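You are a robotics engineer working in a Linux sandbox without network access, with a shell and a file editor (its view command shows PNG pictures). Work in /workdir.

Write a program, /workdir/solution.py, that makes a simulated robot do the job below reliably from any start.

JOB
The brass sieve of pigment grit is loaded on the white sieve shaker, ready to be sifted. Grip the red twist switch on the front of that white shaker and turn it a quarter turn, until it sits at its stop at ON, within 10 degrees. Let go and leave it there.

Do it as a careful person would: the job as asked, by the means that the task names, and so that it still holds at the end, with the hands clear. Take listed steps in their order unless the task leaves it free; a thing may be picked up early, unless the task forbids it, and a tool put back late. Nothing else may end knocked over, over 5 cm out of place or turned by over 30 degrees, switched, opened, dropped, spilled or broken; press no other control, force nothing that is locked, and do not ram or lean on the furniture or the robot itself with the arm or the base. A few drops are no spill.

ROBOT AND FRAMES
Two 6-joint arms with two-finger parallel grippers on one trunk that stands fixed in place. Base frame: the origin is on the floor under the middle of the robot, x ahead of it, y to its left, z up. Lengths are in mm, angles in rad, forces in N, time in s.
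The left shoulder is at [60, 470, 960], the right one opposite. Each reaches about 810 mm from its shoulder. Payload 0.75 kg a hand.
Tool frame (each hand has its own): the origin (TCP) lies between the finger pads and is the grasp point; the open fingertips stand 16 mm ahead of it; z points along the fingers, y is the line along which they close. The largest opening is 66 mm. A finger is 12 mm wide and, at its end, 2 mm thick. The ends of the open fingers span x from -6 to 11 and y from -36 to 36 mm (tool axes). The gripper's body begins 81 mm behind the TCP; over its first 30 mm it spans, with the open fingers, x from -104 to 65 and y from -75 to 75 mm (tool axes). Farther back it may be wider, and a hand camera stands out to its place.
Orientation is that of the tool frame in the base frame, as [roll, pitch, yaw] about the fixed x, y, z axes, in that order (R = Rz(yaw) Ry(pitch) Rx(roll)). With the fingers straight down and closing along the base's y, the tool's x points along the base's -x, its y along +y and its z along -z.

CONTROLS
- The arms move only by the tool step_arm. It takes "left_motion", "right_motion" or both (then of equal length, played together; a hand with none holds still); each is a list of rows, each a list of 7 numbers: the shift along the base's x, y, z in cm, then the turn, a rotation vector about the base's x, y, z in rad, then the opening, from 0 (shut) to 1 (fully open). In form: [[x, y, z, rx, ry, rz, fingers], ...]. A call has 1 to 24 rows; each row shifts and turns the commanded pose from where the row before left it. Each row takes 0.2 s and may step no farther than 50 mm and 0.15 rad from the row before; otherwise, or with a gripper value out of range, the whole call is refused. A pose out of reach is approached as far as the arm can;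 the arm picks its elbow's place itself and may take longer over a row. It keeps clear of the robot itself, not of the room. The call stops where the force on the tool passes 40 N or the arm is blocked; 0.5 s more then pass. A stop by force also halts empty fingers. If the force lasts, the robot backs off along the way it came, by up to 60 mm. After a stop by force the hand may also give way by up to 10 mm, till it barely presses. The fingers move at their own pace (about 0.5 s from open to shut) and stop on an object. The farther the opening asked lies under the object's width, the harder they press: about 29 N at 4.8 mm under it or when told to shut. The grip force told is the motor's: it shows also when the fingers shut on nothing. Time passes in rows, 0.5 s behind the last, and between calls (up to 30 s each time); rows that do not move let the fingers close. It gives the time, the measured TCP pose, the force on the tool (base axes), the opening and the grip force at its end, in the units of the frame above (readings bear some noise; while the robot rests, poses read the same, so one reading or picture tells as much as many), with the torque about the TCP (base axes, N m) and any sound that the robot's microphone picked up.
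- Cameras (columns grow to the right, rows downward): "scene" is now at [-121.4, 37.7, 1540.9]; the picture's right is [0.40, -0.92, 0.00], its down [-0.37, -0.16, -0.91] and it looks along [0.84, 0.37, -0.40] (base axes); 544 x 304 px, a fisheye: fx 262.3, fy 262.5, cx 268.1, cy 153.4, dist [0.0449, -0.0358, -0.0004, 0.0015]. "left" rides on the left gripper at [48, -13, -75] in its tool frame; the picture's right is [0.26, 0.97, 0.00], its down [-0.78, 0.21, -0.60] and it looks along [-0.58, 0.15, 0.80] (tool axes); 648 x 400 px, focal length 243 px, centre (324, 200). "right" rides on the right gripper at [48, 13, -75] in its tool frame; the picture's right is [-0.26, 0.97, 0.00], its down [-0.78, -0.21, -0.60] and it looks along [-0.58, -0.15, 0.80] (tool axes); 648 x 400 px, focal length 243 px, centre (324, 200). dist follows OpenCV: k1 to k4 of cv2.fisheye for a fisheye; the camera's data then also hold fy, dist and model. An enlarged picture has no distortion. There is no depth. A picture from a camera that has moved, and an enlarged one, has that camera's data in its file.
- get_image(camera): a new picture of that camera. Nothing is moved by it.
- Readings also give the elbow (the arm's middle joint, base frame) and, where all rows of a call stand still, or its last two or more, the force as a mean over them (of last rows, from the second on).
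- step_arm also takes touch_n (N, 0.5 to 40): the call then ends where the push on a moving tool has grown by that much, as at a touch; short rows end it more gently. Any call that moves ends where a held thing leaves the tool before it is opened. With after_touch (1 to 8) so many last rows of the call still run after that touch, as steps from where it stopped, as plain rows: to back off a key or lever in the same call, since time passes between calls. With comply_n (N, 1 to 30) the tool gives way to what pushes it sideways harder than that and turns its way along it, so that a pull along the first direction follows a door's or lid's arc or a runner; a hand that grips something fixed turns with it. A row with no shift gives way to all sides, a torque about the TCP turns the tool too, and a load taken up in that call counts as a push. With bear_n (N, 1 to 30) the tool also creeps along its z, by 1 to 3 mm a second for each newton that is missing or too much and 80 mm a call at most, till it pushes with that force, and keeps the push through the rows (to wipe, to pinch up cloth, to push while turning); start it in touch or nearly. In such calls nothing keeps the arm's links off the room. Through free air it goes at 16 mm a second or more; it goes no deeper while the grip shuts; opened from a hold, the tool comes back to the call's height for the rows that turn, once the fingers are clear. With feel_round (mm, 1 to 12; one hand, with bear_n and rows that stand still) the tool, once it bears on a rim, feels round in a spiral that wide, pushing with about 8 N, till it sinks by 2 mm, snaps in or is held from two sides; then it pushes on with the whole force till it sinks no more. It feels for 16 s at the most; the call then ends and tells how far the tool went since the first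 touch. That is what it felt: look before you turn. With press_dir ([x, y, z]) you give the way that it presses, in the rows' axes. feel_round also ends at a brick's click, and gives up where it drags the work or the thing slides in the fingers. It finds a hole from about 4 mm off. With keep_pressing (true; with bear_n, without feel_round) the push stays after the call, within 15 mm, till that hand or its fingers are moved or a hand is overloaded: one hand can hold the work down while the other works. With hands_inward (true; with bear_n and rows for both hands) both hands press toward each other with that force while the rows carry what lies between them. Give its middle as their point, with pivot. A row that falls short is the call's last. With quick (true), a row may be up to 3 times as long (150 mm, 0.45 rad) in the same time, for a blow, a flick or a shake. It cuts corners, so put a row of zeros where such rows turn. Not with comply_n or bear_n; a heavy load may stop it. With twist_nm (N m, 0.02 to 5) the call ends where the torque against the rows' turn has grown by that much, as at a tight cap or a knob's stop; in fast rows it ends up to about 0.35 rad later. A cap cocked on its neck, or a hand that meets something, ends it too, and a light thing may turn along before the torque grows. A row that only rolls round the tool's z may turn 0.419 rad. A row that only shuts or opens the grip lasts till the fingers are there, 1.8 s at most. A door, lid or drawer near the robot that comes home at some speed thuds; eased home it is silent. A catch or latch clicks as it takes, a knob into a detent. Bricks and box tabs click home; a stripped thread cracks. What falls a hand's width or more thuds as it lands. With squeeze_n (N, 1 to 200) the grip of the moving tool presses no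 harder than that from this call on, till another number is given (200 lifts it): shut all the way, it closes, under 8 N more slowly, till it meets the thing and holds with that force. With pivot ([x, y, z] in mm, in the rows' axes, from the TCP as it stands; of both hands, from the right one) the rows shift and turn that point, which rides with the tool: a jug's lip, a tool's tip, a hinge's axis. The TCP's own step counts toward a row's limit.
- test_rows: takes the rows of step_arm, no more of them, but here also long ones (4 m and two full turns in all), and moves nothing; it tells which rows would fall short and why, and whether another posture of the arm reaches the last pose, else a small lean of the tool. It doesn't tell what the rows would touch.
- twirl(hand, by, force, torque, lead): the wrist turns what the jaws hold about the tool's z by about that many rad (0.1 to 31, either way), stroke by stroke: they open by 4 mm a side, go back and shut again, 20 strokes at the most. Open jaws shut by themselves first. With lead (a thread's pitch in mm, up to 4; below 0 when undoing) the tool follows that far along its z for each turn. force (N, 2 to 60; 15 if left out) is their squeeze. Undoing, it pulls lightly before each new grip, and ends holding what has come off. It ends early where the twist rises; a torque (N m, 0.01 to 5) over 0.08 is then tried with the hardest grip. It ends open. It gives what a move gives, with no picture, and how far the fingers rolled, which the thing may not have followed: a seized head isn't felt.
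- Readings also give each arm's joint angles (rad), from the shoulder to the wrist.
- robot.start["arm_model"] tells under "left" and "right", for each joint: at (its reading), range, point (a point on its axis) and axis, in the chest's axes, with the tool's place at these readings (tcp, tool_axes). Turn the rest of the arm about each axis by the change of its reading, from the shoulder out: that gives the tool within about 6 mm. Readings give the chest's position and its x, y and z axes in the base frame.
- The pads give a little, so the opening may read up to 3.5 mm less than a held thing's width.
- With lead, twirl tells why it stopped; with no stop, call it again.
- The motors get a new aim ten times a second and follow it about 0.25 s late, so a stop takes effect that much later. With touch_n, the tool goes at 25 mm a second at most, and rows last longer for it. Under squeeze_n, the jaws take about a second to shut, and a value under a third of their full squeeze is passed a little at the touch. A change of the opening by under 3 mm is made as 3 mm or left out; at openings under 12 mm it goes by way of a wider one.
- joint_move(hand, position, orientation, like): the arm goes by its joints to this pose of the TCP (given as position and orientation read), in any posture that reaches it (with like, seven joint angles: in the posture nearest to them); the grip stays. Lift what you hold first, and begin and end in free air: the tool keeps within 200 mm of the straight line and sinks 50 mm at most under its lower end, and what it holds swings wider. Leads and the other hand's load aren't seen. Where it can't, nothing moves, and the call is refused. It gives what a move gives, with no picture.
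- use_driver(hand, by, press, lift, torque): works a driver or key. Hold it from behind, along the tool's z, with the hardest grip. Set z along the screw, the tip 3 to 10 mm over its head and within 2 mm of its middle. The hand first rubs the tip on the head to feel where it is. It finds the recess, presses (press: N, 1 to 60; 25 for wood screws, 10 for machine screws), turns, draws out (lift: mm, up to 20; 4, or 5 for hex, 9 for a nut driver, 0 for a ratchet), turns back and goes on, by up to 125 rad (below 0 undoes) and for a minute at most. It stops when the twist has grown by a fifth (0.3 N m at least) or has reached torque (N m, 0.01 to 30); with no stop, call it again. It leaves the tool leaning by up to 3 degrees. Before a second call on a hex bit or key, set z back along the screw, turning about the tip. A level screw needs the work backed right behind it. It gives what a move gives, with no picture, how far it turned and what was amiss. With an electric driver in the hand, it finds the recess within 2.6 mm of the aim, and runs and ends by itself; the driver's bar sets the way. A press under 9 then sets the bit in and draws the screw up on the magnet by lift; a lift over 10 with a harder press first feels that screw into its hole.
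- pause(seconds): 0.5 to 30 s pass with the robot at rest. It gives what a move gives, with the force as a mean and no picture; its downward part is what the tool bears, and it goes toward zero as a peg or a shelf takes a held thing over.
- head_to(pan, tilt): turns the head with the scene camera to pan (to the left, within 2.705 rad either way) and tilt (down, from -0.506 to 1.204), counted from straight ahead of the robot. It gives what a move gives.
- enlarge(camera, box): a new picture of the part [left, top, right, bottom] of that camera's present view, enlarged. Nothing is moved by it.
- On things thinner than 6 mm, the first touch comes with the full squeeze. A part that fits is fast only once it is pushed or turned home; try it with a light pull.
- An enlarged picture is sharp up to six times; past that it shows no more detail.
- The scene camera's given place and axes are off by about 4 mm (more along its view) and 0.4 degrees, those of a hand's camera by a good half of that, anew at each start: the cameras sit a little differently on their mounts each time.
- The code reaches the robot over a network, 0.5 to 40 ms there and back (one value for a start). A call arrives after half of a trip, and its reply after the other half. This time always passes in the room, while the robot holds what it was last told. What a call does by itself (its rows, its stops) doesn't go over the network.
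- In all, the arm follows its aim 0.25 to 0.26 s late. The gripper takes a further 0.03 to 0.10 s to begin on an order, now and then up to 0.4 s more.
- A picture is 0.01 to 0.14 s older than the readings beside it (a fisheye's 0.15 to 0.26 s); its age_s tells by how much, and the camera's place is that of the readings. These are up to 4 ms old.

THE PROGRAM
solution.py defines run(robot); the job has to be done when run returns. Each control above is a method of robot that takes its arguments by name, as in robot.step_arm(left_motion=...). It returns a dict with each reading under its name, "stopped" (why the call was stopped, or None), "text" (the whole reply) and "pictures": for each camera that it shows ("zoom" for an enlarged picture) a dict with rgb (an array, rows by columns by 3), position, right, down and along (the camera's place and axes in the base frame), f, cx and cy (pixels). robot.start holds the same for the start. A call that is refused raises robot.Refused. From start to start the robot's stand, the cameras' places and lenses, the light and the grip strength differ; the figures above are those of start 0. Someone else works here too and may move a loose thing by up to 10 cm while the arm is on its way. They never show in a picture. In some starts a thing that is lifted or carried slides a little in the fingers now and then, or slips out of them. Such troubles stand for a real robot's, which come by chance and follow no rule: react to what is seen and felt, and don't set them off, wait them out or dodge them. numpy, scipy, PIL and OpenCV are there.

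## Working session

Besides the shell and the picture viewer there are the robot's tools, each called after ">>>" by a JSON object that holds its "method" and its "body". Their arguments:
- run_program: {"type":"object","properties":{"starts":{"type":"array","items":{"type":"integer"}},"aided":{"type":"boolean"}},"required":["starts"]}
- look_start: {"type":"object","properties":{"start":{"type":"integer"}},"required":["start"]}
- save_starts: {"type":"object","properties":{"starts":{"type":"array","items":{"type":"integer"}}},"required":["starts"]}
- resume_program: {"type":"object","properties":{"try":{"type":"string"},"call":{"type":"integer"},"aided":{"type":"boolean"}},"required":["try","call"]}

Start 0 reads:
time: 0.0
left_position: [277.4, 83.7, 1070.9]
left_orientation: [3.131, -0.007, 3.138]
left_force: [-0.7, 0.8, 0.1]
left_wrist_torque: [-0.08, -0.05, 0.0]
left_finger_gap: 66.0
left_grip_force: 0.1
left_joint angles: [1.058, 0.312, 0.0, 1.112, 0.002, 1.73, 1.054]
left_elbow: [133.1, 340.0, 1227.1]
right_position: [263.2, -122.6, 1123.7]
right_orientation: [-3.133, -0.005, -3.14]
right_force: [0.7, 0.4, 0.0]
right_wrist_torque: [-0.05, 0.03, -0.02]
right_finger_gap: 66.0
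right_grip_force: 0.0
right_joint angles: [1.042, 0.19, 0.0, 1.112, 0.0, 1.85, 1.04]
right_elbow: [118.0, -371.0, 1242.9]
chest position: [-0.0, 0.1, 960.0]
chest axes: [[1.0, 0.0, 0.0], [0.0, 1.0, 0.0], [0.0, 0.0, 1.0]]
head pan, tilt: [0.415, 0.417]
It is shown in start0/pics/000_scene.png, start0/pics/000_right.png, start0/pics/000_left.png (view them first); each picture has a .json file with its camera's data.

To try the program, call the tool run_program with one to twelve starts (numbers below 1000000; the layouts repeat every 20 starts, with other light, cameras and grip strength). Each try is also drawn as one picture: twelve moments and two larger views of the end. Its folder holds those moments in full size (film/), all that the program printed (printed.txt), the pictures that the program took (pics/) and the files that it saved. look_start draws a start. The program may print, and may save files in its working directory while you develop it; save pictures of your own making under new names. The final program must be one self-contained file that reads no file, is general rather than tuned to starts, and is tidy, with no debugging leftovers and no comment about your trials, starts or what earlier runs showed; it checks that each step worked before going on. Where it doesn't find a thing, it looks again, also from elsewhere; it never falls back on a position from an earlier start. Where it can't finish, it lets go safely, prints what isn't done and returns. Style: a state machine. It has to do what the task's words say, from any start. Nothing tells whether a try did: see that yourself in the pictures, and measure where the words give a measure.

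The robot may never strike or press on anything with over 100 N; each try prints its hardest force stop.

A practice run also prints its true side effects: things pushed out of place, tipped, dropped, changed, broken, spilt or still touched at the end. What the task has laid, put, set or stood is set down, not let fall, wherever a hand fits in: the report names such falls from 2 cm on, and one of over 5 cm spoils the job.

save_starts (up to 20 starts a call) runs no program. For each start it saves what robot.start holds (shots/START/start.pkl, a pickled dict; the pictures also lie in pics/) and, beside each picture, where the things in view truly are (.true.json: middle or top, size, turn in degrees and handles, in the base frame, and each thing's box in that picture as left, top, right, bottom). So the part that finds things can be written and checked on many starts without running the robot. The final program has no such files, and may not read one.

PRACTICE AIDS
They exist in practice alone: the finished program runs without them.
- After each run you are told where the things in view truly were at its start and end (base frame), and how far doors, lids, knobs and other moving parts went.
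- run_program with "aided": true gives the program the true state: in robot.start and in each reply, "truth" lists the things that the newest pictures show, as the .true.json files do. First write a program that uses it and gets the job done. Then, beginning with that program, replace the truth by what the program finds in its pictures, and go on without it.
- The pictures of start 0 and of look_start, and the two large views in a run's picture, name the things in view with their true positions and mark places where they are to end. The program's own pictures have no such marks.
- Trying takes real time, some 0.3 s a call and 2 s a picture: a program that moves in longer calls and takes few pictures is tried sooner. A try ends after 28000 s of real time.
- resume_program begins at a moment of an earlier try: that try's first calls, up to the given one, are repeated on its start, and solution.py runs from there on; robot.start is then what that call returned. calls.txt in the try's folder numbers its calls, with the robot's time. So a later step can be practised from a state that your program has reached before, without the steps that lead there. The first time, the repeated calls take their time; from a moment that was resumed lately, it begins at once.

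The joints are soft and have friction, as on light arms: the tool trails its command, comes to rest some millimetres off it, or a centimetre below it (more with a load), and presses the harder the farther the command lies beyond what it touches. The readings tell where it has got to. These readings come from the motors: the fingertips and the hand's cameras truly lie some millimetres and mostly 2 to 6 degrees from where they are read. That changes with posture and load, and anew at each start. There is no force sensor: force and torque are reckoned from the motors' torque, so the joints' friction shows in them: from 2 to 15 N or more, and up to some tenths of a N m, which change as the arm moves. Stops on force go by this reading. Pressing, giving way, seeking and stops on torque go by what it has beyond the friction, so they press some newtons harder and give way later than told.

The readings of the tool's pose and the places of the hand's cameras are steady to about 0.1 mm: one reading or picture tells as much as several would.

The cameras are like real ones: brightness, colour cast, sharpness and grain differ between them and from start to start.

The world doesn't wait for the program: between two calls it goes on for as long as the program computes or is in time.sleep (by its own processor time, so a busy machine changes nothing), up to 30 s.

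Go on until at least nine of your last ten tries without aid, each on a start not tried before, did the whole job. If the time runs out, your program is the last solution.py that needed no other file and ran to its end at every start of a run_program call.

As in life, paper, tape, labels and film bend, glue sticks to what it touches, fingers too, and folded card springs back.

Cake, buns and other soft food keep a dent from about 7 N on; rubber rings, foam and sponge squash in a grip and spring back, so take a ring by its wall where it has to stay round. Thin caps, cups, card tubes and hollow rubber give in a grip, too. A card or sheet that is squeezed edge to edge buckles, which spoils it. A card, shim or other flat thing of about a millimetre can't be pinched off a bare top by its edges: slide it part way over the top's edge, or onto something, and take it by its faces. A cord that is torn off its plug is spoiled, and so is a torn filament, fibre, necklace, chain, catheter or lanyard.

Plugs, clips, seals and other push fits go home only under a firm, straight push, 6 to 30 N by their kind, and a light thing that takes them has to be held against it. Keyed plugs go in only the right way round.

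```bash
cd /workdir; ls -laR . | head -50; cat start0/pics/*.json
```

```text
.:
total 16
drwxr-xr-x  4 agent agent 4096 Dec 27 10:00 .
drwxr-xr-x 22 root  root  4096 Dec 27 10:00 ..
drwxr-xr-x  2 agent agent 4096 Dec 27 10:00 pics
drwxr-xr-x  3 agent agent 4096 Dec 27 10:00 start0

./pics:
total 8
drwxr-xr-x 2 agent agent 4096 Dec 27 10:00 .
drwxr-xr-x 4 agent agent 4096 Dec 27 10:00 ..

./start0:
total 12
drwxr-xr-x 3 agent agent 4096 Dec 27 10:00 .
drwxr-xr-x 4 agent agent 4096 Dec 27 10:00 ..
drwxr-xr-x 2 agent agent 4096 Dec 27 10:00 pics

./start0/pics:
total 924
drwxr-xr-x 2 agent agent   4096 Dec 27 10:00 .
drwxr-xr-x 3 agent agent   4096 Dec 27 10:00 ..
-rw-r--r-- 1 agent agent    194 Jan  1  1970 000_left.json
-rw-r--r-- 1 agent agent 336855 Jan  1  1970 000_left.png
-rw-r--r-- 1 agent agent    197 Jan  1  1970 000_right.json
-rw-r--r-- 1 agent agent 323255 Jan  1  1970 000_right.png
-rw-r--r-- 1 agent agent    271 Jan  1  1970 000_scene.json
-rw-r--r-- 1 agent agent 259988 Jan  1  1970 000_scene.png
{"position": [229.9, 70.6, 1146.0], "right": [-0.2531, 0.9673, 0.0126], "down": [0.7802, 0.1963, 0.594], "along": [0.5721, 0.1602, -0.8044], "f": 242.8, "cx": 324.0, "cy": 200.0, "age_s": 0.022}{"position": [216.5, -109.8, 1199.6], "right": [0.2546, 0.967, -0.0078], "down": [0.7785, -0.2002, 0.5949], "along": [0.5738, -0.1575, -0.8038], "f": 242.8, "cx": 324.0, "cy": 200.0, "age_s": 0.03}{"position": [-121.4, 37.7, 1540.9], "right": [0.4035, -0.915, 0.0], "down": [-0.3701, -0.1632, -0.9145], "along": [0.8368, 0.369, -0.4045], "f": 262.3, "cx": 268.1, "cy": 153.4, "fy": 262.5, "dist": [0.0449, -0.0358, -0.0004, 0.0015], "model": "fisheye", "age_s": 0.204}
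```

View /workdir/start0/pics/000_scene.png

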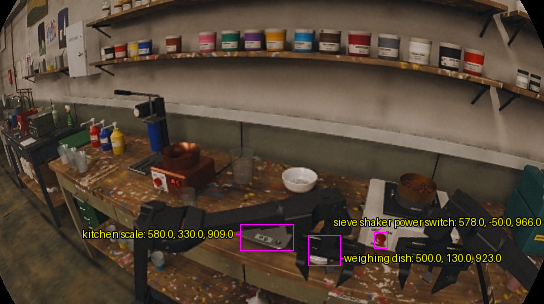

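View /workdir/start0/pics/000_left.png

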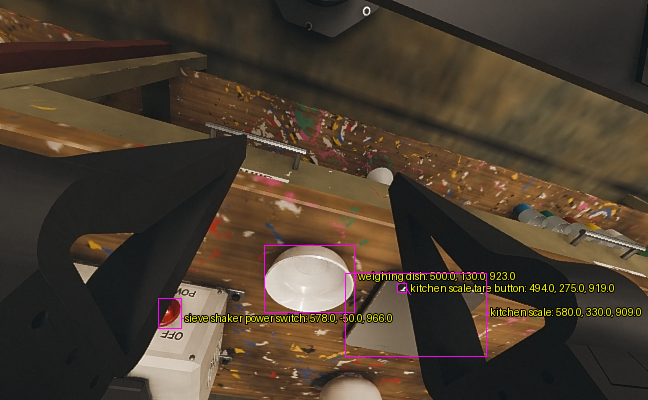

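View /workdir/start0/pics/000_right.png

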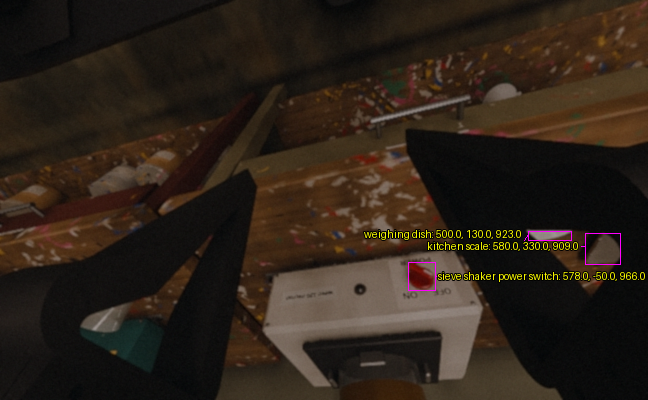

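>>> {"method": "save_starts", "body": {"starts": [0,1,2,3,4,5,6,7,8,9,10,11,12,13,14,15,16,17,18,19]}}

```text
shots/0: start.pkl, pics/000_scene.true.json, pics/000_right.true.json, pics/000_left.true.json
shots/1: start.pkl, pics/000_scene.true.json, pics/000_right.true.json, pics/000_left.true.json
shots/2: start.pkl, pics/000_scene.true.json, pics/000_right.true.json, pics/000_left.true.json
shots/3: start.pkl, pics/000_scene.true.json, pics/000_right.true.json, pics/000_left.true.json
shots/4: start.pkl, pics/000_scene.true.json, pics/000_right.true.json, pics/000_left.true.json
shots/5: start.pkl, pics/000_scene.true.json, pics/000_right.true.json, pics/000_left.true.json
shots/6: start.pkl, pics/000_scene.true.json, pics/000_right.true.json, pics/000_left.true.json
shots/7: start.pkl, pics/000_scene.true.json, pics/000_right.true.json, pics/000_left.true.json
shots/8: start.pkl, pics/000_scene.true.json, pics/000_right.true.json, pics/000_left.true.json
shots/9: start.pkl, pics/000_scene.true.json, pics/000_right.true.json, pics/000_left.true.json
shots/10: start.pkl, pics/000_scene.true.json, pics/000_right.true.json, pics/000_left.true.json
shots/11: start.pkl, pics/000_scene.true.json, pics/000_right.true.json, pics/000_left.true.json
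shots/12: start.pkl, pics/000_scene.true.json, pics/000_right.true.json, pics/000_left.true.json
shots/13: start.pkl, pics/000_scene.true.json, pics/000_right.true.json, pics/000_left.true.json
shots/14: start.pkl, pics/000_scene.true.json, pics/000_right.true.json, pics/000_left.true.json
shots/15: start.pkl, pics/000_scene.true.json, pics/000_right.true.json, pics/000_left.true.json
shots/16: start.pkl, pics/000_scene.true.json, pics/000_right.true.json, pics/000_left.true.json
shots/17: start.pkl, pics/000_scene.true.json, pics/000_right.true.json, pics/000_left.true.json
shots/18: start.pkl, pics/000_scene.true.json, pics/000_right.true.json, pics/000_left.true.json
shots/19: start.pkl, pics/000_scene.true.json, pics/000_right.true.json, pics/000_left.true.json
```

>>> {"method": "look_start", "body": {"start": 1}}

```text
time: 0.0
left_position: [278.0, 84.1, 1070.9]
left_orientation: [3.131, -0.005, -3.141]
left_force: [0.4, 0.2, 0.4]
left_wrist_torque: [0.07, 0.01, 0.04]
left_finger_gap: 66.1
left_grip_force: 0.0
left_joint angles: [1.058, 0.311, 0.0, 1.115, 0.0, 1.726, 1.056]
left_elbow: [133.0, 341.0, 1227.1]
right_position: [315.8, -160.2, 1071.1]
right_orientation: [-3.133, -0.009, 3.142]
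right_force: [0.1, 0.1, 0.6]
right_wrist_torque: [-0.01, 0.0, 0.0]
right_finger_gap: 66.1
right_grip_force: 0.1
right_joint angles: [0.88, 0.155, 0.0, 1.337, 0.002, 1.662, 0.88]
right_elbow: [127.1, -388.9, 1247.0]
chest position: [-0.1, 0.1, 960.3]
chest axes: [[1.0, 0.0, 0.0], [0.0, 1.0, 0.0], [0.0, 0.0, 1.0]]
head pan, tilt: [0.297, 0.504]
pictures: runs/002_start1/pics/000_scene.png, runs/002_start1/pics/000_right.png, runs/002_start1/pics/000_left.png
```

```bash
cd /workdir; ls shots/0 shots/0/pics; cat shots/0/pics/*.true.json; python3 -c "
import pickle
s=pickle.load(open('shots/0/start.pkl','rb'))
for k,v in s.items():
    if k=='pictures':
        for c,p in v.items(): print(c,{a:(b if a!='rgb' else b.shape) for a,b in p.items()})
    else: print(k,':',v)
"; nproc; python3 -V; python3 -c "import cv2,scipy,numpy;print(cv2.__version__,scipy.__version__,numpy.__version__)"
```

```text
shots/0:
pics
start.pkl

shots/0/pics:
000_left.json
000_left.png
000_left.true.json
000_right.json
000_right.png
000_right.true.json
000_scene.json
000_scene.png
000_scene.true.json
{"time_s": 0.0, "things": [{"name": "sieve shaker power switch", "centre": [578.0, -50.0, 966.0], "handles": [[568.0, -50.0, 966.0]], "moves": "turns", "axis": [1.0, 0.0, 0.0], "pivot": [590.0, -50.0, 966.0], "now": 0.0, "shut_open": [0.0, 90.0], "box": [158, 298, 181, 328]}, {"name": "weighing dish", "centre": [500.0, 130.0, 923.0], "size": [120.0, 117.0, 46.0], "yaw": 90.0, "tilt": 0, "foot_top_z": [900.0, 946.0], "box": [264, 245, 354, 312]}, {"name": "kitchen scale tare button", "centre": [494.0, 275.0, 919.0], "handles": [[494.0, 275.0, 921.0]], "moves": "slides", "axis": [0.0, 0.0, -1.0], "now": -0.0, "shut_open": [0.0, 2.0], "box": [397, 283, 406, 292]}, {"name": "kitchen scale", "centre": [580.0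, 330.0, 909.0], "size": [170.0, 220.0, 18.0], "yaw": -90.0, "tilt": 0, "foot_top_z": [900.0, 918.0], "box": [345, 273, 486, 356]}]}{"time_s": 0.0, "things": [{"name": "sieve shaker power switch", "centre": [578.0, -50.0, 966.0], "handles": [[568.0, -50.0, 966.0]], "moves": "turns", "axis": [1.0, 0.0, 0.0], "pivot": [590.0, -50.0, 966.0], "now": 0.0, "shut_open": [0.0, 90.0], "box": [408, 262, 435, 290]}, {"name": "weighing dish", "centre": [500.0, 130.0, 923.0], "size": [120.0, 117.0, 46.0], "yaw": 90.0, "tilt": 0, "foot_top_z": [900.0, 946.0], "box": [528, 231, 571, 240]}, {"name": "kitchen scale tare button", "centre": [494.0, 275.0, 919.0], "handles": [[494.0, 275.0, 921.0]], "moves": "slides", "axis": [0.0, 0.0, -1.0], "now": -0.0, "shut_open": [0.0, 2.0]}, {"name": "kitchen scale", "centre": [580.0, 330.0, 909.0], "size": [170.0, 220.0, 18.0], "yaw": -90.0, "tilt": 0, "foot_top_z": [900.0, 918.0], "box": [585, 233, 620, 264]}]}{"time_s": 0.0, "things": [{"name": "sieve shaker power switch", "centre": [578.0, -50.0, 966.0], "handles": [[568.0, -50.0, 966.0]], "moves": "turns", "axis": [1.0, 0.0, 0.0], "pivot": [590.0, -50.0, 966.0], "now": 0.0, "shut_open": [0.0, 90.0], "box": [374, 232, 387, 248]}, {"name": "weighing dish", "centre": [500.0, 130.0, 923.0], "size": [120.0, 117.0, 46.0], "yaw": 90.0, "tilt": 0, "foot_top_z": [900.0, 946.0], "box": [308, 235, 340, 265]}, {"name": "kitchen scale tare button", "centre": [494.0, 275.0, 919.0], "handles": [[494.0, 275.0, 921.0]], "moves": "slides", "axis": [0.0, 0.0, -1.0], "now": -0.0, "shut_open": [0.0, 2.0]}, {"name": "kitchen scale", "centre": [580.0, 330.0, 909.0], "size": [170.0, 220.0, 18.0], "yaw": -90.0, "tilt": 0, "foot_top_z": [900.0, 918.0], "box": [240, 224, 293, 250]}]}stopped : None
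text : time: 0.0
left_position: [277.4, 83.7, 1070.9]
left_orientation: [3.131, -0.007, 3.138]
left_force: [-0.7, 0.8, 0.1]
left_wrist_torque: [-0.08, -0.05, 0.0]
left_finger_gap: 66.0
left_grip_force: 0.1
left_joint angles: [1.058, 0.312, 0.0, 1.112, 0.002, 1.73, 1.054]
left_elbow: [133.1, 340.0, 1227.1]
right_position: [263.2, -122.6, 1123.7]
right_orientation: [-3.133, -0.005, -3.14]
right_force: [0.7, 0.4, 0.0]
right_wrist_torque: [-0.05, 0.03, -0.02]
right_finger_gap: 66.0
right_grip_force: 0.0
right_joint angles: [1.042, 0.19, 0.0, 1.112, 0.0, 1.85, 1.04]
right_elbow: [118.0, -371.0, 1242.9]
chest position: [-0.0, 0.1, 960.0]
chest axes: [[1.0, 0.0, 0.0], [0.0, 1.0, 0.0], [0.0, 0.0, 1.0]]
head pan, tilt: [0.415, 0.417]
time : 0.0
left_position : [277.4, 83.7, 1070.9]
left_orientation : [3.131, -0.007, 3.138]
left_force : [-0.7, 0.8, 0.1]
left_wrist_torque : [-0.08, -0.05, 0.0]
left_finger_gap : 66.0
left_grip_force : 0.1
left_joint angles : [1.058, 0.312, 0.0, 1.112, 0.002, 1.73, 1.054]
left_elbow : [133.1, 340.0, 1227.1]
right_position : [263.2, -122.6, 1123.7]
right_orientation : [-3.133, -0.005, -3.14]
right_force : [0.7, 0.4, 0.0]
right_wrist_torque : [-0.05, 0.03, -0.02]
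right_finger_gap : 66.0
right_grip_force : 0.0
right_joint angles : [1.042, 0.19, 0.0, 1.112, 0.0, 1.85, 1.04]
right_elbow : [118.0, -371.0, 1242.9]
chest position : [-0.0, 0.1, 960.0]
chest axes : [[1.0, 0.0, 0.0], [0.0, 1.0, 0.0], [0.0, 0.0, 1.0]]
head pan, tilt : [0.415, 0.417]
scene {'position': array([-121.4,   37.7, 1540.9]), 'right': array([ 0.4035, -0.915 ,  0.    ]), 'down': array([-0.3701, -0.1632, -0.9145]), 'along': array([ 0.8368,  0.369 , -0.4045]), 'f': 262.3, 'cx': 268.1, 'cy': 153.4, 'fy': 262.5, 'dist': array([ 0.0449, -0.0358, -0.0004,  0.0015]), 'model': 'fisheye', 'age_s': 0.204, 'rgb': (304, 544, 3)}
right {'position': array([ 216.5, -109.8, 1199.6]), 'right': array([ 0.2546,  0.967 , -0.0078]), 'down': array([ 0.7785, -0.2002,  0.5949]), 'along': array([ 0.5738, -0.1575, -0.8038]), 'f': 242.8, 'cx': 324.0, 'cy': 200.0, 'age_s': 0.03, 'rgb': (400, 648, 3)}
left {'position': array([ 229.9,   70.6, 1146. ]), 'right': array([-0.2531,  0.9673,  0.0126]), 'down': array([0.7802, 0.1963, 0.594 ]), 'along': array([ 0.5721,  0.1602, -0.8044]), 'f': 242.8, 'cx': 324.0, 'cy': 200.0, 'age_s': 0.022, 'rgb': (400, 648, 3)}
arm_model : {'left': {'at': [1.05784, 0.31276, 0.0, 1.11247, 0.00157, 1.72927, 1.05435], 'range': [[-3.05433, 3.05433], [-1.81514, 1.22173], [0.0, 0.0], [0.03491, 3.10669], [-3.05433, 3.05433], [-1.8326, 2.19911], [-3.05433, 3.05433]], 'point': [[60.0, 470.0, -48.0], [60.0, 470.0, 0.0], [60.0, 470.0, 0.0], [133.1, 340.2, 267.1], [230.2, 167.8, 296.1], [278.8, 81.6, 310.6], [278.0, 82.7, 205.9]], 'axis': [[0.0, 0.0, -1.0], [0.8713, 0.4908, 0.0], [0.0, 0.0, 0.0], [0.8713, 0.4908, 0.0], [-0.4856, 0.8621, -0.145], [0.8714, 0.4905, -0.0016], [0.0078, -0.0105, 0.9999]], 'slides': [False, False, False, False, False, False, False], 'tcp': [277.3, 83.7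, 110.9], 'tool_axes': [[-1.0, 0.0028, 0.007], [0.0029, 0.9999, 0.0105], [-0.007, 0.0105, -0.9999]]}, 'right': {'at': [1.04126, 0.19007, 0.0, 1.1109, 0.00052, 1.85005, 1.03969], 'range': [[-3.05433, 3.05433], [-1.81514, 1.22173], [0.0, 0.0], [0.03491, 3.10669], [-3.05433, 3.05433], [-1.8326, 2.19911], [-3.05433, 3.05433]], 'point': [[60.0, -470.0, -48.1], [60.0, -470.0, 0.0], [60.0, -470.0, 0.0], [118.2, -370.6, 283.4], [215.5, -204.3, 336.7], [264.2, -121.1, 363.3], [263.7, -121.9, 258.6]], 'axis': [[0.0, 0.0, 1.0], [-0.8631, 0.5051, 0.0], [0.0, 0.0, 0.0], [-0.8631, 0.5051, 0.0], [0.4868, 0.8318, 0.2666], [-0.8631, 0.505, 0.0005], [-0.0053, -0.0079, -1.0]], 'slides': [False, False, False, False, False, False, False], 'tcp': [263.2, -122.7, 163.6], 'tool_axes': [[-1.0, -0.0009, 0.0045], [-0.0009, 1.0, -0.0079], [-0.0045, -0.0079, -1.0]]}}
2
Python 3.13.15
4.12.0 1.16.1 2.3.5
```

View /workdir/runs/002_start1/pics/000_scene.png

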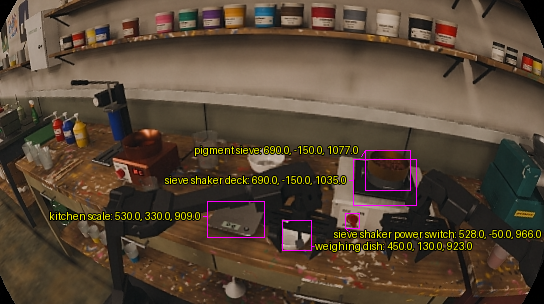

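```bash
cd /workdir; cat > survey.py <<'E'
import pickle,json,numpy as np,cv2
for cam in ['scene','left','right']:
  ims=[]
  for i in range(20):
    s=pickle.load(open(f'shots/{i}/start.pkl','rb'))
    im=s['pictures'][cam]['rgb'].copy()
    cv2.putText(im,str(i),(5,20),0,0.7,(255,255,0),2)
    ims.append(cv2.resize(im,(544,304)) if cam!='scene' or im.shape[:2]!=(304,544) else im)
    if cam=='scene':
      sw=None
      for c in ['scene','left','right']:
        for t in json.load(open(f'shots/{i}/pics/000_{c}.true.json'))['things']:
          if 'switch' in t['name']: sw=t
      print(i,s['left_position'],s['right_position'],s['head pan, tilt'],s['pictures']['scene']['rgb'].shape,round(s['pictures']['scene']['f']),s['pictures']['left']['f'],{k:v for k,v in sw.items() if k in('centre','axis','now','shut_open','pivot')} if sw else None)
  for h in range(2):
    cv2.imwrite(f'm_{cam}{h}.png',np.vstack([np.hstack(ims[h*10+r*3:h*10+r*3+3]) for r in range(3)]+[np.hstack([ims[h*10+9]]*3)])[:,:,::-1])
E
python3 survey.py; for i in $(seq 0 19); do python3 -c "
import json
print($i,[(t['name'],t['centre']) for t in json.load(open('shots/$i/pics/000_scene.true.json'))['things']])"; done
```

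```text
0 [277.4, 83.7, 1070.9] [263.2, -122.6, 1123.7] [0.415, 0.417] (304, 544, 3) 262 242.8 {'centre': [578.0, -50.0, 966.0], 'axis': [1.0, 0.0, 0.0], 'pivot': [590.0, -50.0, 966.0], 'now': 0.0, 'shut_open': [0.0, 90.0]}
1 [278.0, 84.1, 1070.9] [315.8, -160.2, 1071.1] [0.297, 0.504] (304, 544, 3) 262 242.8 {'centre': [528.0, -50.0, 966.0], 'axis': [1.0, 0.0, 0.0], 'pivot': [540.0, -50.0, 966.0], 'now': 0.0, 'shut_open': [0.0, 90.0]}
2 [276.4, 88.0, 1070.5] [270.3, -106.3, 1071.0] [-0.223, 0.995] (304, 544, 3) 262 242.8 {'centre': [528.0, 0.0, 966.0], 'axis': [1.0, 0.0, 0.0], 'pivot': [540.0, 0.0, 966.0], 'now': 0.0, 'shut_open': [0.0, 90.0]}
3 [277.1, 88.1, 1070.5] [308.9, -173.5, 1071.2] [0.195, 1.045] (304, 544, 3) 262 242.8 {'centre': [578.0, -50.0, 966.0], 'axis': [1.0, 0.0, 0.0], 'pivot': [590.0, -50.0, 966.0], 'now': 0.0, 'shut_open': [0.0, 90.0]}
4 [282.7, 66.2, 1097.1] [259.7, -129.5, 1105.6] [0.278, 0.642] (304, 544, 3) 262 242.8 {'centre': [528.0, -50.0, 966.0], 'axis': [1.0, 0.0, 0.0], 'pivot': [540.0, -50.0, 966.0], 'now': 0.0, 'shut_open': [0.0, 90.0]}
5 [265.3, 118.0, 1071.4] [271.4, -101.3, 1071.5] [-0.15, 0.719] (304, 544, 3) 262 242.8 {'centre': [528.0, 0.0, 966.0], 'axis': [1.0, 0.0, 0.0], 'pivot': [540.0, 0.0, 966.0], 'now': 0.0, 'shut_open': [0.0, 90.0]}
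6 [274.2, 94.2, 1070.7] [261.8, -125.6, 1071.8] [-0.552, 1.101] (304, 544, 3) 262 242.8 {'centre': [578.0, -50.0, 966.0], 'axis': [1.0, 0.0, 0.0], 'pivot': [590.0, -50.0, 966.0], 'now': 0.0, 'shut_open': [0.0, 90.0]}
7 [282.1, 67.3, 1070.2] [289.9, -204.2, 1128.1] [0.211, 0.461] (304, 544, 3) 262 242.8 {'centre': [528.0, -50.0, 966.0], 'axis': [1.0, 0.0, 0.0], 'pivot': [540.0, -50.0, 966.0], 'now': 0.0, 'shut_open': [0.0, 90.0]}
8 [271.4, 102.3, 1070.3] [272.3, -98.6, 1071.0] [0.443, 1.201] (304, 544, 3) 262 242.8 {'centre': [528.0, 0.0, 966.0], 'axis': [1.0, 0.0, 0.0], 'pivot': [540.0, 0.0, 966.0], 'now': 0.0, 'shut_open': [0.0, 90.0]}
9 [283.2, 64.9, 1069.8] [306.2, -179.0, 1121.5] [0.101, 0.349] (304, 544, 3) 262 242.8 {'centre': [528.0, -50.0, 966.0], 'axis': [1.0, 0.0, 0.0], 'pivot': [540.0, -50.0, 966.0], 'now': 0.0, 'shut_open': [0.0, 90.0]}
10 [270.3, 104.5, 1070.8] [264.0, -119.6, 1071.6] [-0.293, 0.367] (304, 544, 3) 262 242.8 {'centre': [528.0, 0.0, 966.0], 'axis': [1.0, 0.0, 0.0], 'pivot': [540.0, 0.0, 966.0], 'now': 0.0, 'shut_open': [0.0, 90.0]}
11 [274.0, 95.3, 1070.9] [293.9, -198.5, 1133.3] [0.38, 0.965] (304, 544, 3) 262 242.8 {'centre': [528.0, -50.0, 966.0], 'axis': [1.0, 0.0, 0.0], 'pivot': [540.0, -50.0, 966.0], 'now': 0.0, 'shut_open': [0.0, 90.0]}
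12 [276.1, 89.7, 1070.8] [263.8, -120.4, 1070.9] [0.091, 0.885] (304, 544, 3) 262 242.8 {'centre': [528.0, 0.0, 966.0], 'axis': [1.0, 0.0, 0.0], 'pivot': [540.0, 0.0, 966.0], 'now': 0.0, 'shut_open': [0.0, 90.0]}
13 [270.5, 104.3, 1070.7] [270.7, -104.5, 1070.4] [0.065, 0.62] (304, 544, 3) 262 242.8 {'centre': [528.0, 0.0, 966.0], 'axis': [1.0, 0.0, 0.0], 'pivot': [540.0, 0.0, 966.0], 'now': 0.0, 'shut_open': [0.0, 90.0]}
14 [271.0, 103.2, 1071.0] [271.6, -102.0, 1116.1] [0.367, 0.916] (304, 544, 3) 262 242.8 {'centre': [528.0, 0.0, 966.0], 'axis': [1.0, 0.0, 0.0], 'pivot': [540.0, 0.0, 966.0], 'now': 0.0, 'shut_open': [0.0, 90.0]}
15 [318.2, 155.2, 1071.2] [267.4, -113.5, 1106.3] [-0.052, 0.874] (304, 544, 3) 262 242.8 {'centre': [528.0, 0.0, 966.0], 'axis': [1.0, 0.0, 0.0], 'pivot': [540.0, 0.0, 966.0], 'now': 0.0, 'shut_open': [0.0, 90.0]}
16 [264.7, 120.2, 1071.1] [315.4, -161.7, 1072.2] [0.408, 0.904] (304, 544, 3) 262 242.8 {'centre': [528.0, 0.0, 966.0], 'axis': [1.0, 0.0, 0.0], 'pivot': [540.0, 0.0, 966.0], 'now': 0.0, 'shut_open': [0.0, 90.0]}
17 [266.6, 113.2, 1070.6] [273.0, -98.3, 1071.5] [0.22, 1.031] (304, 544, 3) 262 242.8 {'centre': [528.0, 0.0, 966.0], 'axis': [1.0, 0.0, 0.0], 'pivot': [540.0, 0.0, 966.0], 'now': 0.0, 'shut_open': [0.0, 90.0]}
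18 [269.8, 106.2, 1071.0] [270.0, -106.0, 1095.0] [0.527, 0.777] (304, 544, 3) 262 242.8 {'centre': [528.0, 0.0, 966.0], 'axis': [1.0, 0.0, 0.0], 'pivot': [540.0, 0.0, 966.0], 'now': 0.0, 'shut_open': [0.0, 90.0]}
19 [272.6, 100.8, 1107.7] [276.3, -87.6, 1070.3] [0.466, 0.775] (304, 544, 3) 262 242.8 {'centre': [528.0, 0.0, 966.0], 'axis': [1.0, 0.0, 0.0], 'pivot': [540.0, 0.0, 966.0], 'now': 0.0, 'shut_open': [0.0, 90.0]}
0 [('sieve shaker power switch', [578.0, -50.0, 966.0]), ('weighing dish', [500.0, 130.0, 923.0]), ('kitchen scale tare button', [494.0, 275.0, 919.0]), ('kitchen scale', [580.0, 330.0, 909.0])]
1 [('sieve shaker power switch', [528.0, -50.0, 966.0]), ('weighing dish', [450.0, 130.0, 923.0]), ('pigment sieve', [690.0, -150.0, 1077.0]), ('sieve shaker deck', [690.0, -150.0, 1035.0]), ('kitchen scale', [530.0, 330.0, 909.0])]
2 [('sieve shaker power switch', [528.0, 0.0, 966.0]), ('weighing dish', [450.0, 180.0, 923.0]), ('kitchen scale', [530.0, 380.0, 909.0]), ('pigment sieve', [690.0, -100.0, 1077.0]), ('sieve shaker deck', [690.0, -100.0, 1035.0])]
3 [('sieve shaker power switch', [578.0, -50.0, 966.0]), ('weighing dish', [500.0, 130.0, 923.0]), ('kitchen scale tare button', [494.0, 275.0, 919.0]), ('kitchen scale', [580.0, 330.0, 909.0]), ('pigment sieve', [740.0, -150.0, 1077.0]), ('sieve shaker deck', [740.0, -150.0, 1035.0])]
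4 [('sieve shaker power switch', [528.0, -50.0, 966.0]), ('weighing dish', [450.0, 130.0, 923.0]), ('kitchen scale', [530.0, 330.0, 909.0]), ('pigment sieve', [690.0, -150.0, 1077.0]), ('sieve shaker deck', [690.0, -150.0, 1035.0])]
5 [('sieve shaker power switch', [528.0, 0.0, 966.0]), ('weighing dish', [450.0, 180.0, 923.0]), ('kitchen scale', [530.0, 380.0, 909.0]), ('pigment sieve', [690.0, -100.0, 1077.0]), ('sieve shaker deck', [690.0, -100.0, 1035.0])]
6 [('sieve shaker power switch', [578.0, -50.0, 966.0]), ('weighing dish', [500.0, 130.0, 923.0]), ('kitchen scale tare button', [494.0, 275.0, 919.0]), ('kitchen scale', [580.0, 330.0, 909.0])]
7 [('sieve shaker power switch', [528.0, -50.0, 966.0]), ('weighing dish', [450.0, 130.0, 923.0]), ('kitchen scale', [530.0, 330.0, 909.0]), ('pigment sieve', [690.0, -150.0, 1077.0]), ('sieve shaker deck', [690.0, -150.0, 1035.0]), ('stirrers drawer', [604.0, 3.0, 763.0])]
8 [('sieve shaker power switch', [528.0, 0.0, 966.0]), ('weighing dish', [450.0, 180.0, 923.0]), ('kitchen scale', [530.0, 380.0, 909.0]), ('pigment sieve', [690.0, -100.0, 1077.0]), ('sieve shaker deck', [690.0, -100.0, 1035.0])]
9 [('sieve shaker power switch', [528.0, -50.0, 966.0]), ('weighing dish', [450.0, 130.0, 923.0]), ('pigment sieve', [690.0, -150.0, 1077.0]), ('kitchen scale', [530.0, 330.0, 909.0]), ('sieve shaker deck', [690.0, -150.0, 1035.0]), ('stirrers drawer', [604.0, 3.0, 763.0])]
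10 [('sieve shaker power switch', [528.0, 0.0, 966.0]), ('weighing dish', [450.0, 180.0, 923.0]), ('kitchen scale', [530.0, 380.0, 909.0]), ('pigment sieve', [690.0, -100.0, 1077.0]), ('sieve shaker deck', [690.0, -100.0, 1035.0])]
11 [('sieve shaker power switch', [528.0, -50.0, 966.0]), ('weighing dish', [450.0, 130.0, 923.0]), ('kitchen scale', [530.0, 330.0, 909.0]), ('pigment sieve', [690.0, -150.0, 1077.0]), ('sieve shaker deck', [690.0, -150.0, 1035.0])]
12 [('sieve shaker power switch', [528.0, 0.0, 966.0]), ('weighing dish', [450.0, 180.0, 923.0]), ('kitchen scale', [530.0, 380.0, 909.0]), ('pigment sieve', [690.0, -100.0, 1077.0]), ('sieve shaker deck', [690.0, -100.0, 1035.0])]
13 [('sieve shaker power switch', [528.0, 0.0, 966.0]), ('weighing dish', [450.0, 180.0, 923.0]), ('kitchen scale', [530.0, 380.0, 909.0]), ('pigment sieve', [690.0, -100.0, 1077.0]), ('sieve shaker deck', [690.0, -100.0, 1035.0])]
14 [('sieve shaker power switch', [528.0, 0.0, 966.0]), ('weighing dish', [450.0, 180.0, 923.0]), ('kitchen scale tare button', [444.0, 325.0, 919.0]), ('kitchen scale', [530.0, 380.0, 909.0]), ('pigment sieve', [690.0, -100.0, 1077.0]), ('sieve shaker deck', [690.0, -100.0, 1035.0])]
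15 [('sieve shaker power switch', [528.0, 0.0, 966.0]), ('weighing dish', [450.0, 180.0, 923.0]), ('kitchen scale', [530.0, 380.0, 909.0]), ('pigment sieve', [690.0, -100.0, 1077.0]), ('sieve shaker deck', [690.0, -100.0, 1035.0]), ('stirrers drawer', [604.0, 53.0, 763.0])]
16 [('sieve shaker power switch', [528.0, 0.0, 966.0]), ('weighing dish', [450.0, 180.0, 923.0]), ('pigment sieve', [690.0, -100.0, 1077.0]), ('sieve shaker deck', [690.0, -100.0, 1035.0]), ('kitchen scale', [530.0, 380.0, 909.0]), ('paste beaker', [470.0, -550.0, 955.0])]
17 [('sieve shaker power switch', [528.0, 0.0, 966.0]), ('weighing dish', [450.0, 180.0, 923.0]), ('kitchen scale', [530.0, 380.0, 909.0]), ('pigment sieve', [690.0, -100.0, 1077.0]), ('sieve shaker deck', [690.0, -100.0, 1035.0])]
18 [('sieve shaker power switch', [528.0, 0.0, 966.0]), ('weighing dish', [450.0, 180.0, 923.0]), ('kitchen scale', [530.0, 380.0, 909.0]), ('pigment sieve', [690.0, -100.0, 1077.0]), ('sieve shaker deck', [690.0, -100.0, 1035.0])]
19 [('sieve shaker power switch', [528.0, 0.0, 966.0]), ('weighing dish', [450.0, 180.0, 923.0]), ('pigment sieve', [690.0, -100.0, 1077.0]), ('sieve shaker deck', [690.0, -100.0, 1035.0]), ('kitchen scale', [530.0, 380.0, 909.0])]
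```

View /workdir/m_scene0.png

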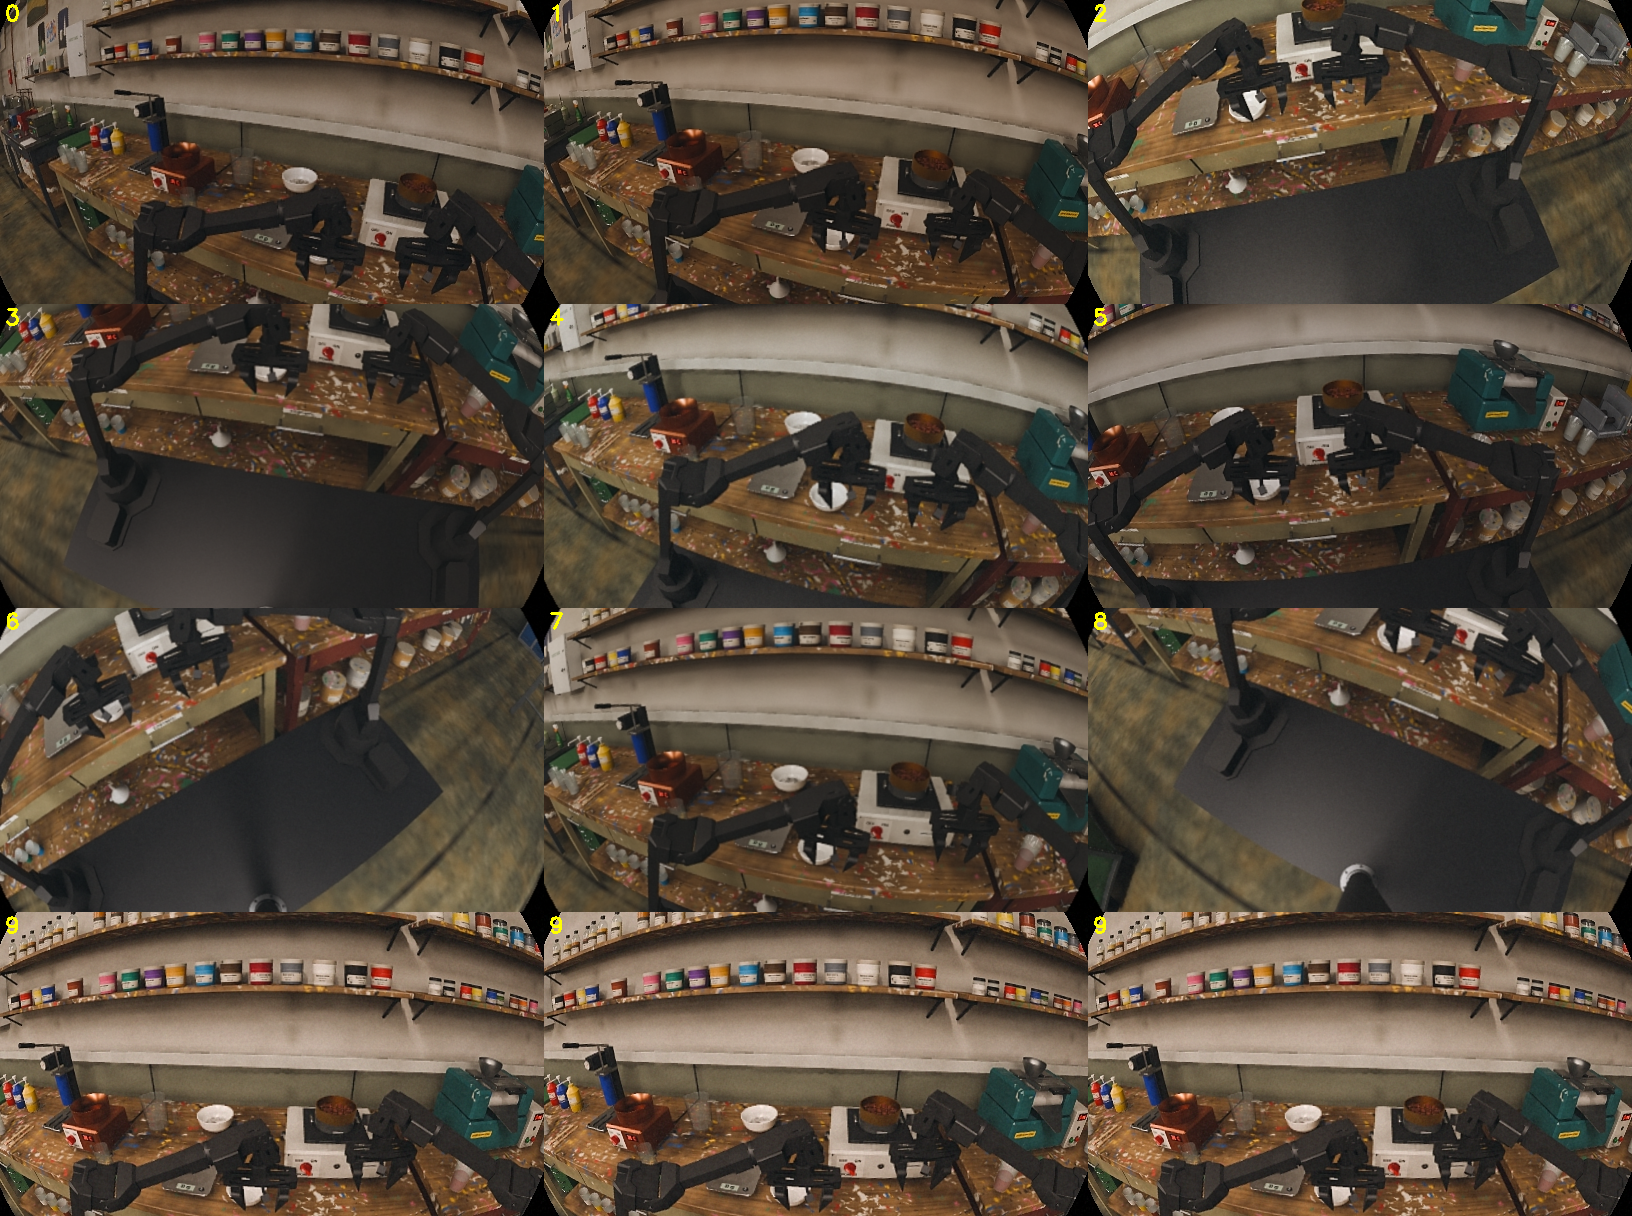

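View /workdir/m_scene1.png

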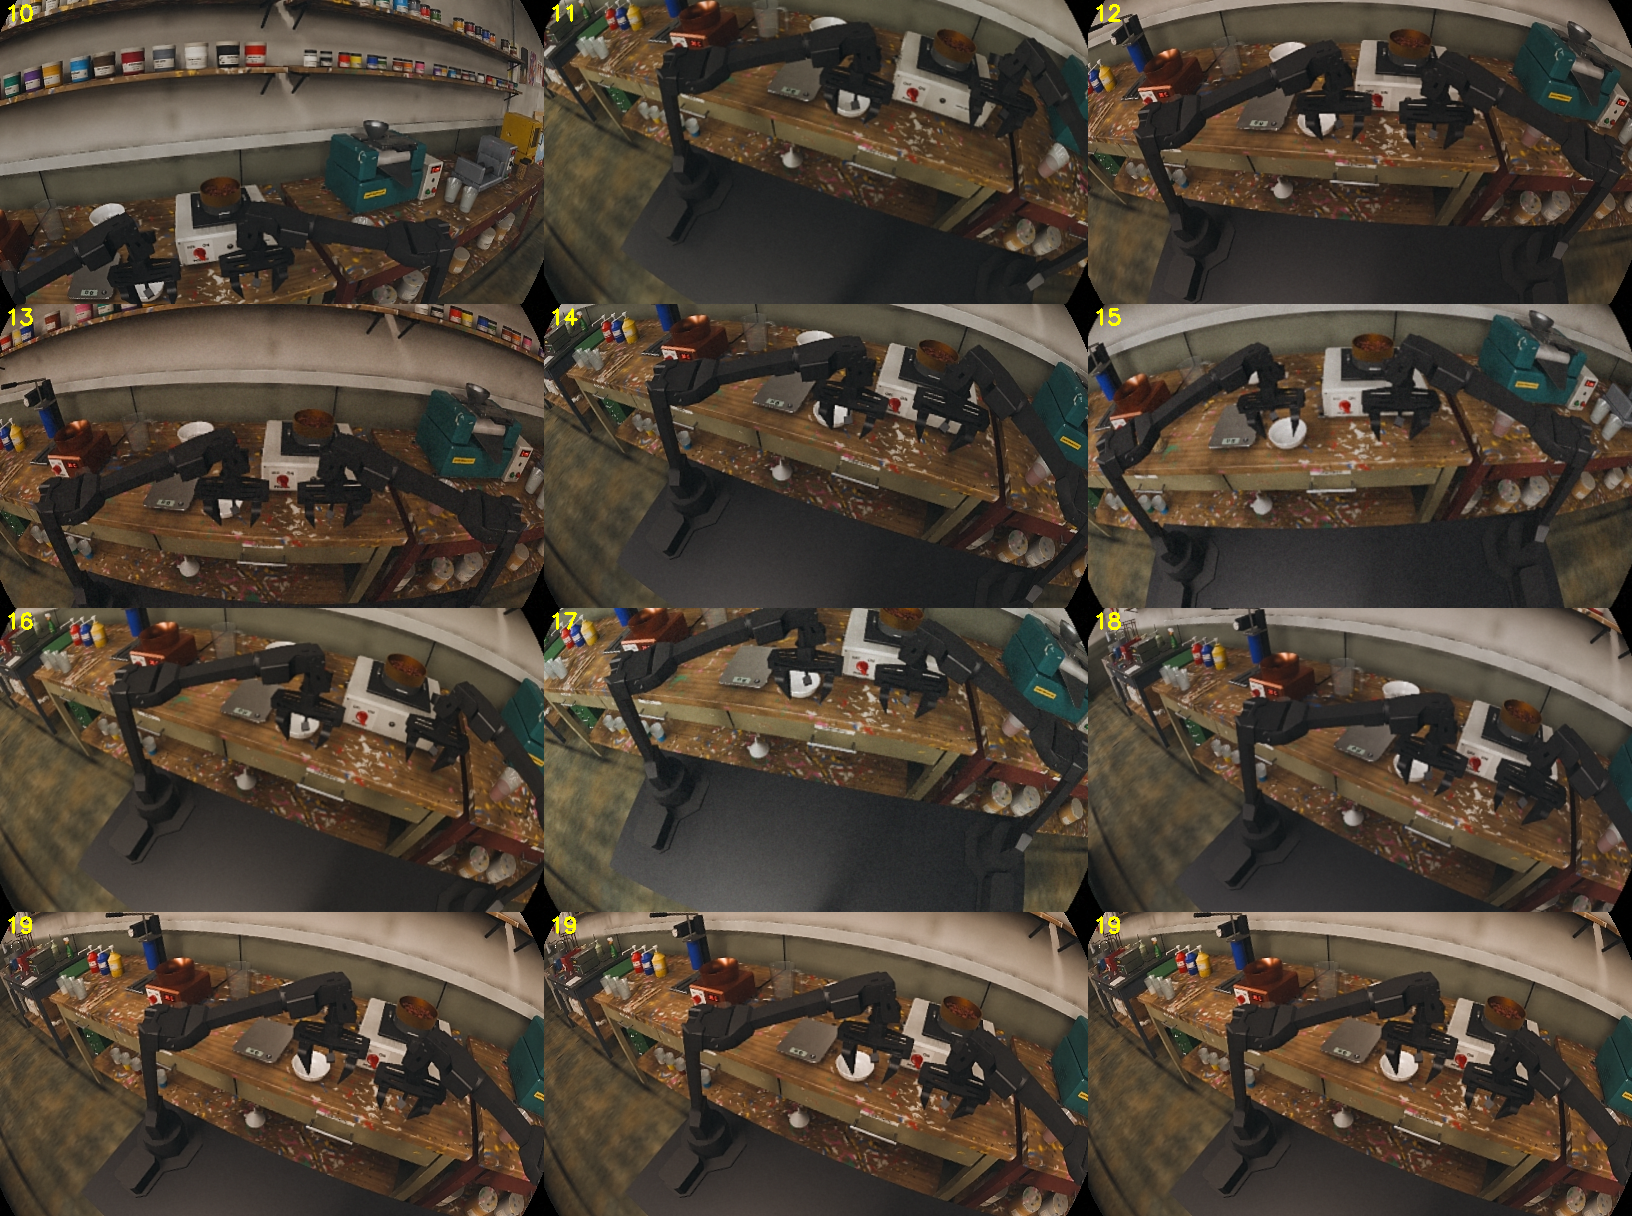

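```bash
cd /workdir; cat > solution.py <<'E'
import numpy as np
def run(robot):
    r=robot.head_to(pan=0.0,tilt=0.7)
    print(r['text'], list(r['pictures']))
    r=robot.get_image(camera='scene')
    p=r['pictures']['scene']
    print({k:v for k,v in p.items() if k!='rgb'})
    sw=[t for t in r['truth'] if 'switch' in t['name']] if isinstance(r['truth'],list) else r['truth']
    print(sw)
    d=np.array([540,-50,966.])-p['position']
    c=np.array([d@p['right'],d@p['down'],d@p['along']])
    u=p['cx']+p['f']*c[0]/c[2]; v=p['cy']+p['f']*c[1]/c[2]
    for w in (90,45,25):
        r=robot.enlarge(camera='scene',box=[int(u-w),int(v-w*.6),int(u+w),int(v+w*.6)])
        p=r['pictures']['zoom']
        print({k:(v_ if k!='rgb' else v_.shape) for k,v_ in p.items()})
    r=robot.enlarge(camera='scene',box=[130,90,310,220])
    r=robot.get_image(camera='right')
    r=robot.enlarge(camera='right',box=[224,140,524,400])
    p=r['pictures']['zoom']
    print({k:(v_ if k!='rgb' else v_.shape) for k,v_ in p.items()})
    print(r['text'])
E
```

```text
(no output)
```

>>> {"method": "run_program", "body": {"starts": [7], "aided": true}}

```text
start 7: the program ran to its end; ended at 1 s after 8 calls; force stops 0; side effects: none; picture: runs/003_start7/film.png
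truly, at the start (base frame, mm): sieve shaker power switch middle [528.0, -50.0, 966.0], turned to 0.0 degrees (shut 0.0, open 90.0); weighing dish middle [450.0, 130.0, 923.0], turned 90.0 degrees; kitchen scale middle [530.0, 330.0, 909.0], turned -90.0 degrees; pigment sieve middle [690.0, -150.0, 1077.0], turned 90.0 degrees; sieve shaker deck middle [690.0, -150.0, 1035.0], slid to 0.0 (shut -12.0, open 12.0); stirrers drawer middle [604.0, 3.0, 763.0], slid to 0.0 (shut 0.0, open 371.0)
truly, at the end (base frame, mm): sieve shaker power switch middle [528.0, -50.0, 966.0], turned to 0.0 degrees (shut 0.0, open 90.0); weighing dish middle [450.0, 130.0, 923.0], turned 90.0 degrees; kitchen scale middle [530.0, 330.0, 909.0], turned -90.0 degrees; pigment sieve middle [690.0, -150.0, 1077.0], turned 90.0 degrees; sieve shaker deck middle [690.0, -150.0, 1035.0], slid to 0.0 (shut -12.0, open 12.0); stirrers drawer middle [604.0, 3.0, 763.0], slid to 0.0 (shut 0.0, open 371.0)
truly, parts that move: sieve shaker power switch turns from 0 (shut) to 90 (open) degrees: 0 at the start, 0 to 0 on the way, 0 at the end; sieve shaker deck slides from -12 (shut) to 12 (open) mm: 0 at the start, 0 to 0 on the way, 0 at the end; stirrers drawer slides from 0 (shut) to 371 (open) mm: 0 at the start, 0 to 0 on the way, 0 at the end; kitchen scale tare button slides from 0 (shut) to 2 (open) mm: -0 at the start, -0 to -0 on the way, -0 at the end
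time: 1.2
left_position: [282.0, 67.5, 1070.2]
left_orientation: [3.129, -0.007, 3.14]
left_force: [-3.0, 6.6, -4.9]
left_wrist_torque: [-0.28, 0.0, -0.01]
left_finger_gap: 66.1
left_grip_force: 0.0
left_joint angles: [1.066, 0.384, 0.0, 1.007, 0.0, 1.766, 1.065]
left_elbow: [140.9, 323.0, 1215.8]
right_position: [290.0, -204.4, 1128.1]
right_orientation: [-3.135, -0.005, 3.14]
right_force: [2.5, 1.8, 2.2]
right_wrist_torque: [-0.06, 0.15, 0.02]
right_finger_gap: 66.1
right_grip_force: 0.0
right_joint angles: [0.857, 0.003, 0.0, 1.337, 0.0, 1.808, 0.857]
right_elbow: [99.8, -424.1, 1259.9]
chest position: [0.1, 0.2, 960.1]
chest axes: [[1.0, 0.0, 0.0], [0.0, 1.0, 0.0], [0.0, 0.0, 1.0]]
head pan, tilt: [-0.002, 0.7] []
{'position': array([-1.2110e+02, -1.0000e-01,  1.5153e+03]), 'right': array([-0.0011, -1.    ,  0.    ]), 'down': array([-6.441e-01,  7.000e-04, -7.650e-01]), 'along': array([ 0.765 , -0.0009, -0.6441]), 'f': 262.3, 'cx': 268.1, 'cy': 153.4, 'fy': 262.5, 'dist': array([ 0.0449, -0.0358, -0.0004,  0.0015]), 'model': 'fisheye', 'age_s': 0.213}
[{'name': 'sieve shaker power switch', 'centre': [528.0, -50.0, 966.0], 'handles': [[518.0, -50.0, 966.0]], 'moves': 'turns', 'axis': [1.0, 0.0, 0.0], 'pivot': [540.0, -50.0, 966.0], 'now': 0.0, 'shut_open': [0.0, 90.0]}]
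{'position': array([-1.2110e+02, -1.0000e-01,  1.5153e+03]), 'right': array([-0.0011, -1.    ,  0.    ]), 'down': array([-6.441e-01,  7.000e-04, -7.649e-01]), 'along': array([ 0.7649, -0.0009, -0.6441]), 'f': 751.9, 'cx': 223.5, 'cy': 279.2, 'age_s': 0.21, 'rgb': (544, 544, 3)}
{'position': array([-1.2110e+02, -1.0000e-01,  1.5153e+03]), 'right': array([-0.0012, -1.    ,  0.    ]), 'down': array([-6.441e-01,  7.000e-04, -7.649e-01]), 'along': array([ 0.7649, -0.0009, -0.6441]), 'f': 1562.1, 'cx': 180.4, 'cy': 286.4, 'age_s': 0.216, 'rgb': (544, 544, 3)}
{'position': array([-1.2110e+02, -1.0000e-01,  1.5153e+03]), 'right': array([-0.0012, -1.    ,  0.    ]), 'down': array([-6.441e-01,  7.000e-04, -7.649e-01]), 'along': array([ 0.7649, -0.0009, -0.6441]), 'f': 2029.4, 'cx': 155.0, 'cy': 290.8, 'age_s': 0.223, 'rgb': (544, 544, 3)}
{'position': array([ 242.1, -191.7, 1204.3]), 'right': array([ 0.2563,  0.9665, -0.0085]), 'down': array([ 0.7787, -0.2013,  0.5942]), 'along': array([ 0.5727, -0.1589, -0.8043]), 'f': 373.6, 'cx': 247.1, 'cy': 92.3, 'age_s': 0.044, 'rgb': (400, 648, 3)}
1.54 times; it has an f, cx and cy of its own
```

```bash
cd /workdir; ls -R runs/003_start7; cat runs/003_start7/calls.txt
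```

```text
runs/003_start7:
calls.txt
film
film.png
pics
printed.txt
solution.py

runs/003_start7/film:
00_0s.png
01_0s.png
02_0s.png
03_1s.png
04_1s.png
05_1s.png
06_1s.png
07_1s.png
08_1s.png
09_1s.png
10_1s.png
11_1s.png

runs/003_start7/pics:
000_left.json
000_left.png
000_right.json
000_right.png
000_scene.json
000_scene.png
002_scene.json
002_scene.png
003_zoom.json
003_zoom.png
004_zoom.json
004_zoom.png
005_zoom.json
005_zoom.png
006_zoom.json
006_zoom.png
007_right.json
007_right.png
008_zoom.json
008_zoom.png
1 1.2 s head_to
2 1.2 s get_image
3 1.3 s enlarge
4 1.3 s enlarge
5 1.4 s enlarge
6 1.4 s enlarge
7 1.4 s get_image
8 1.5 s enlarge
```

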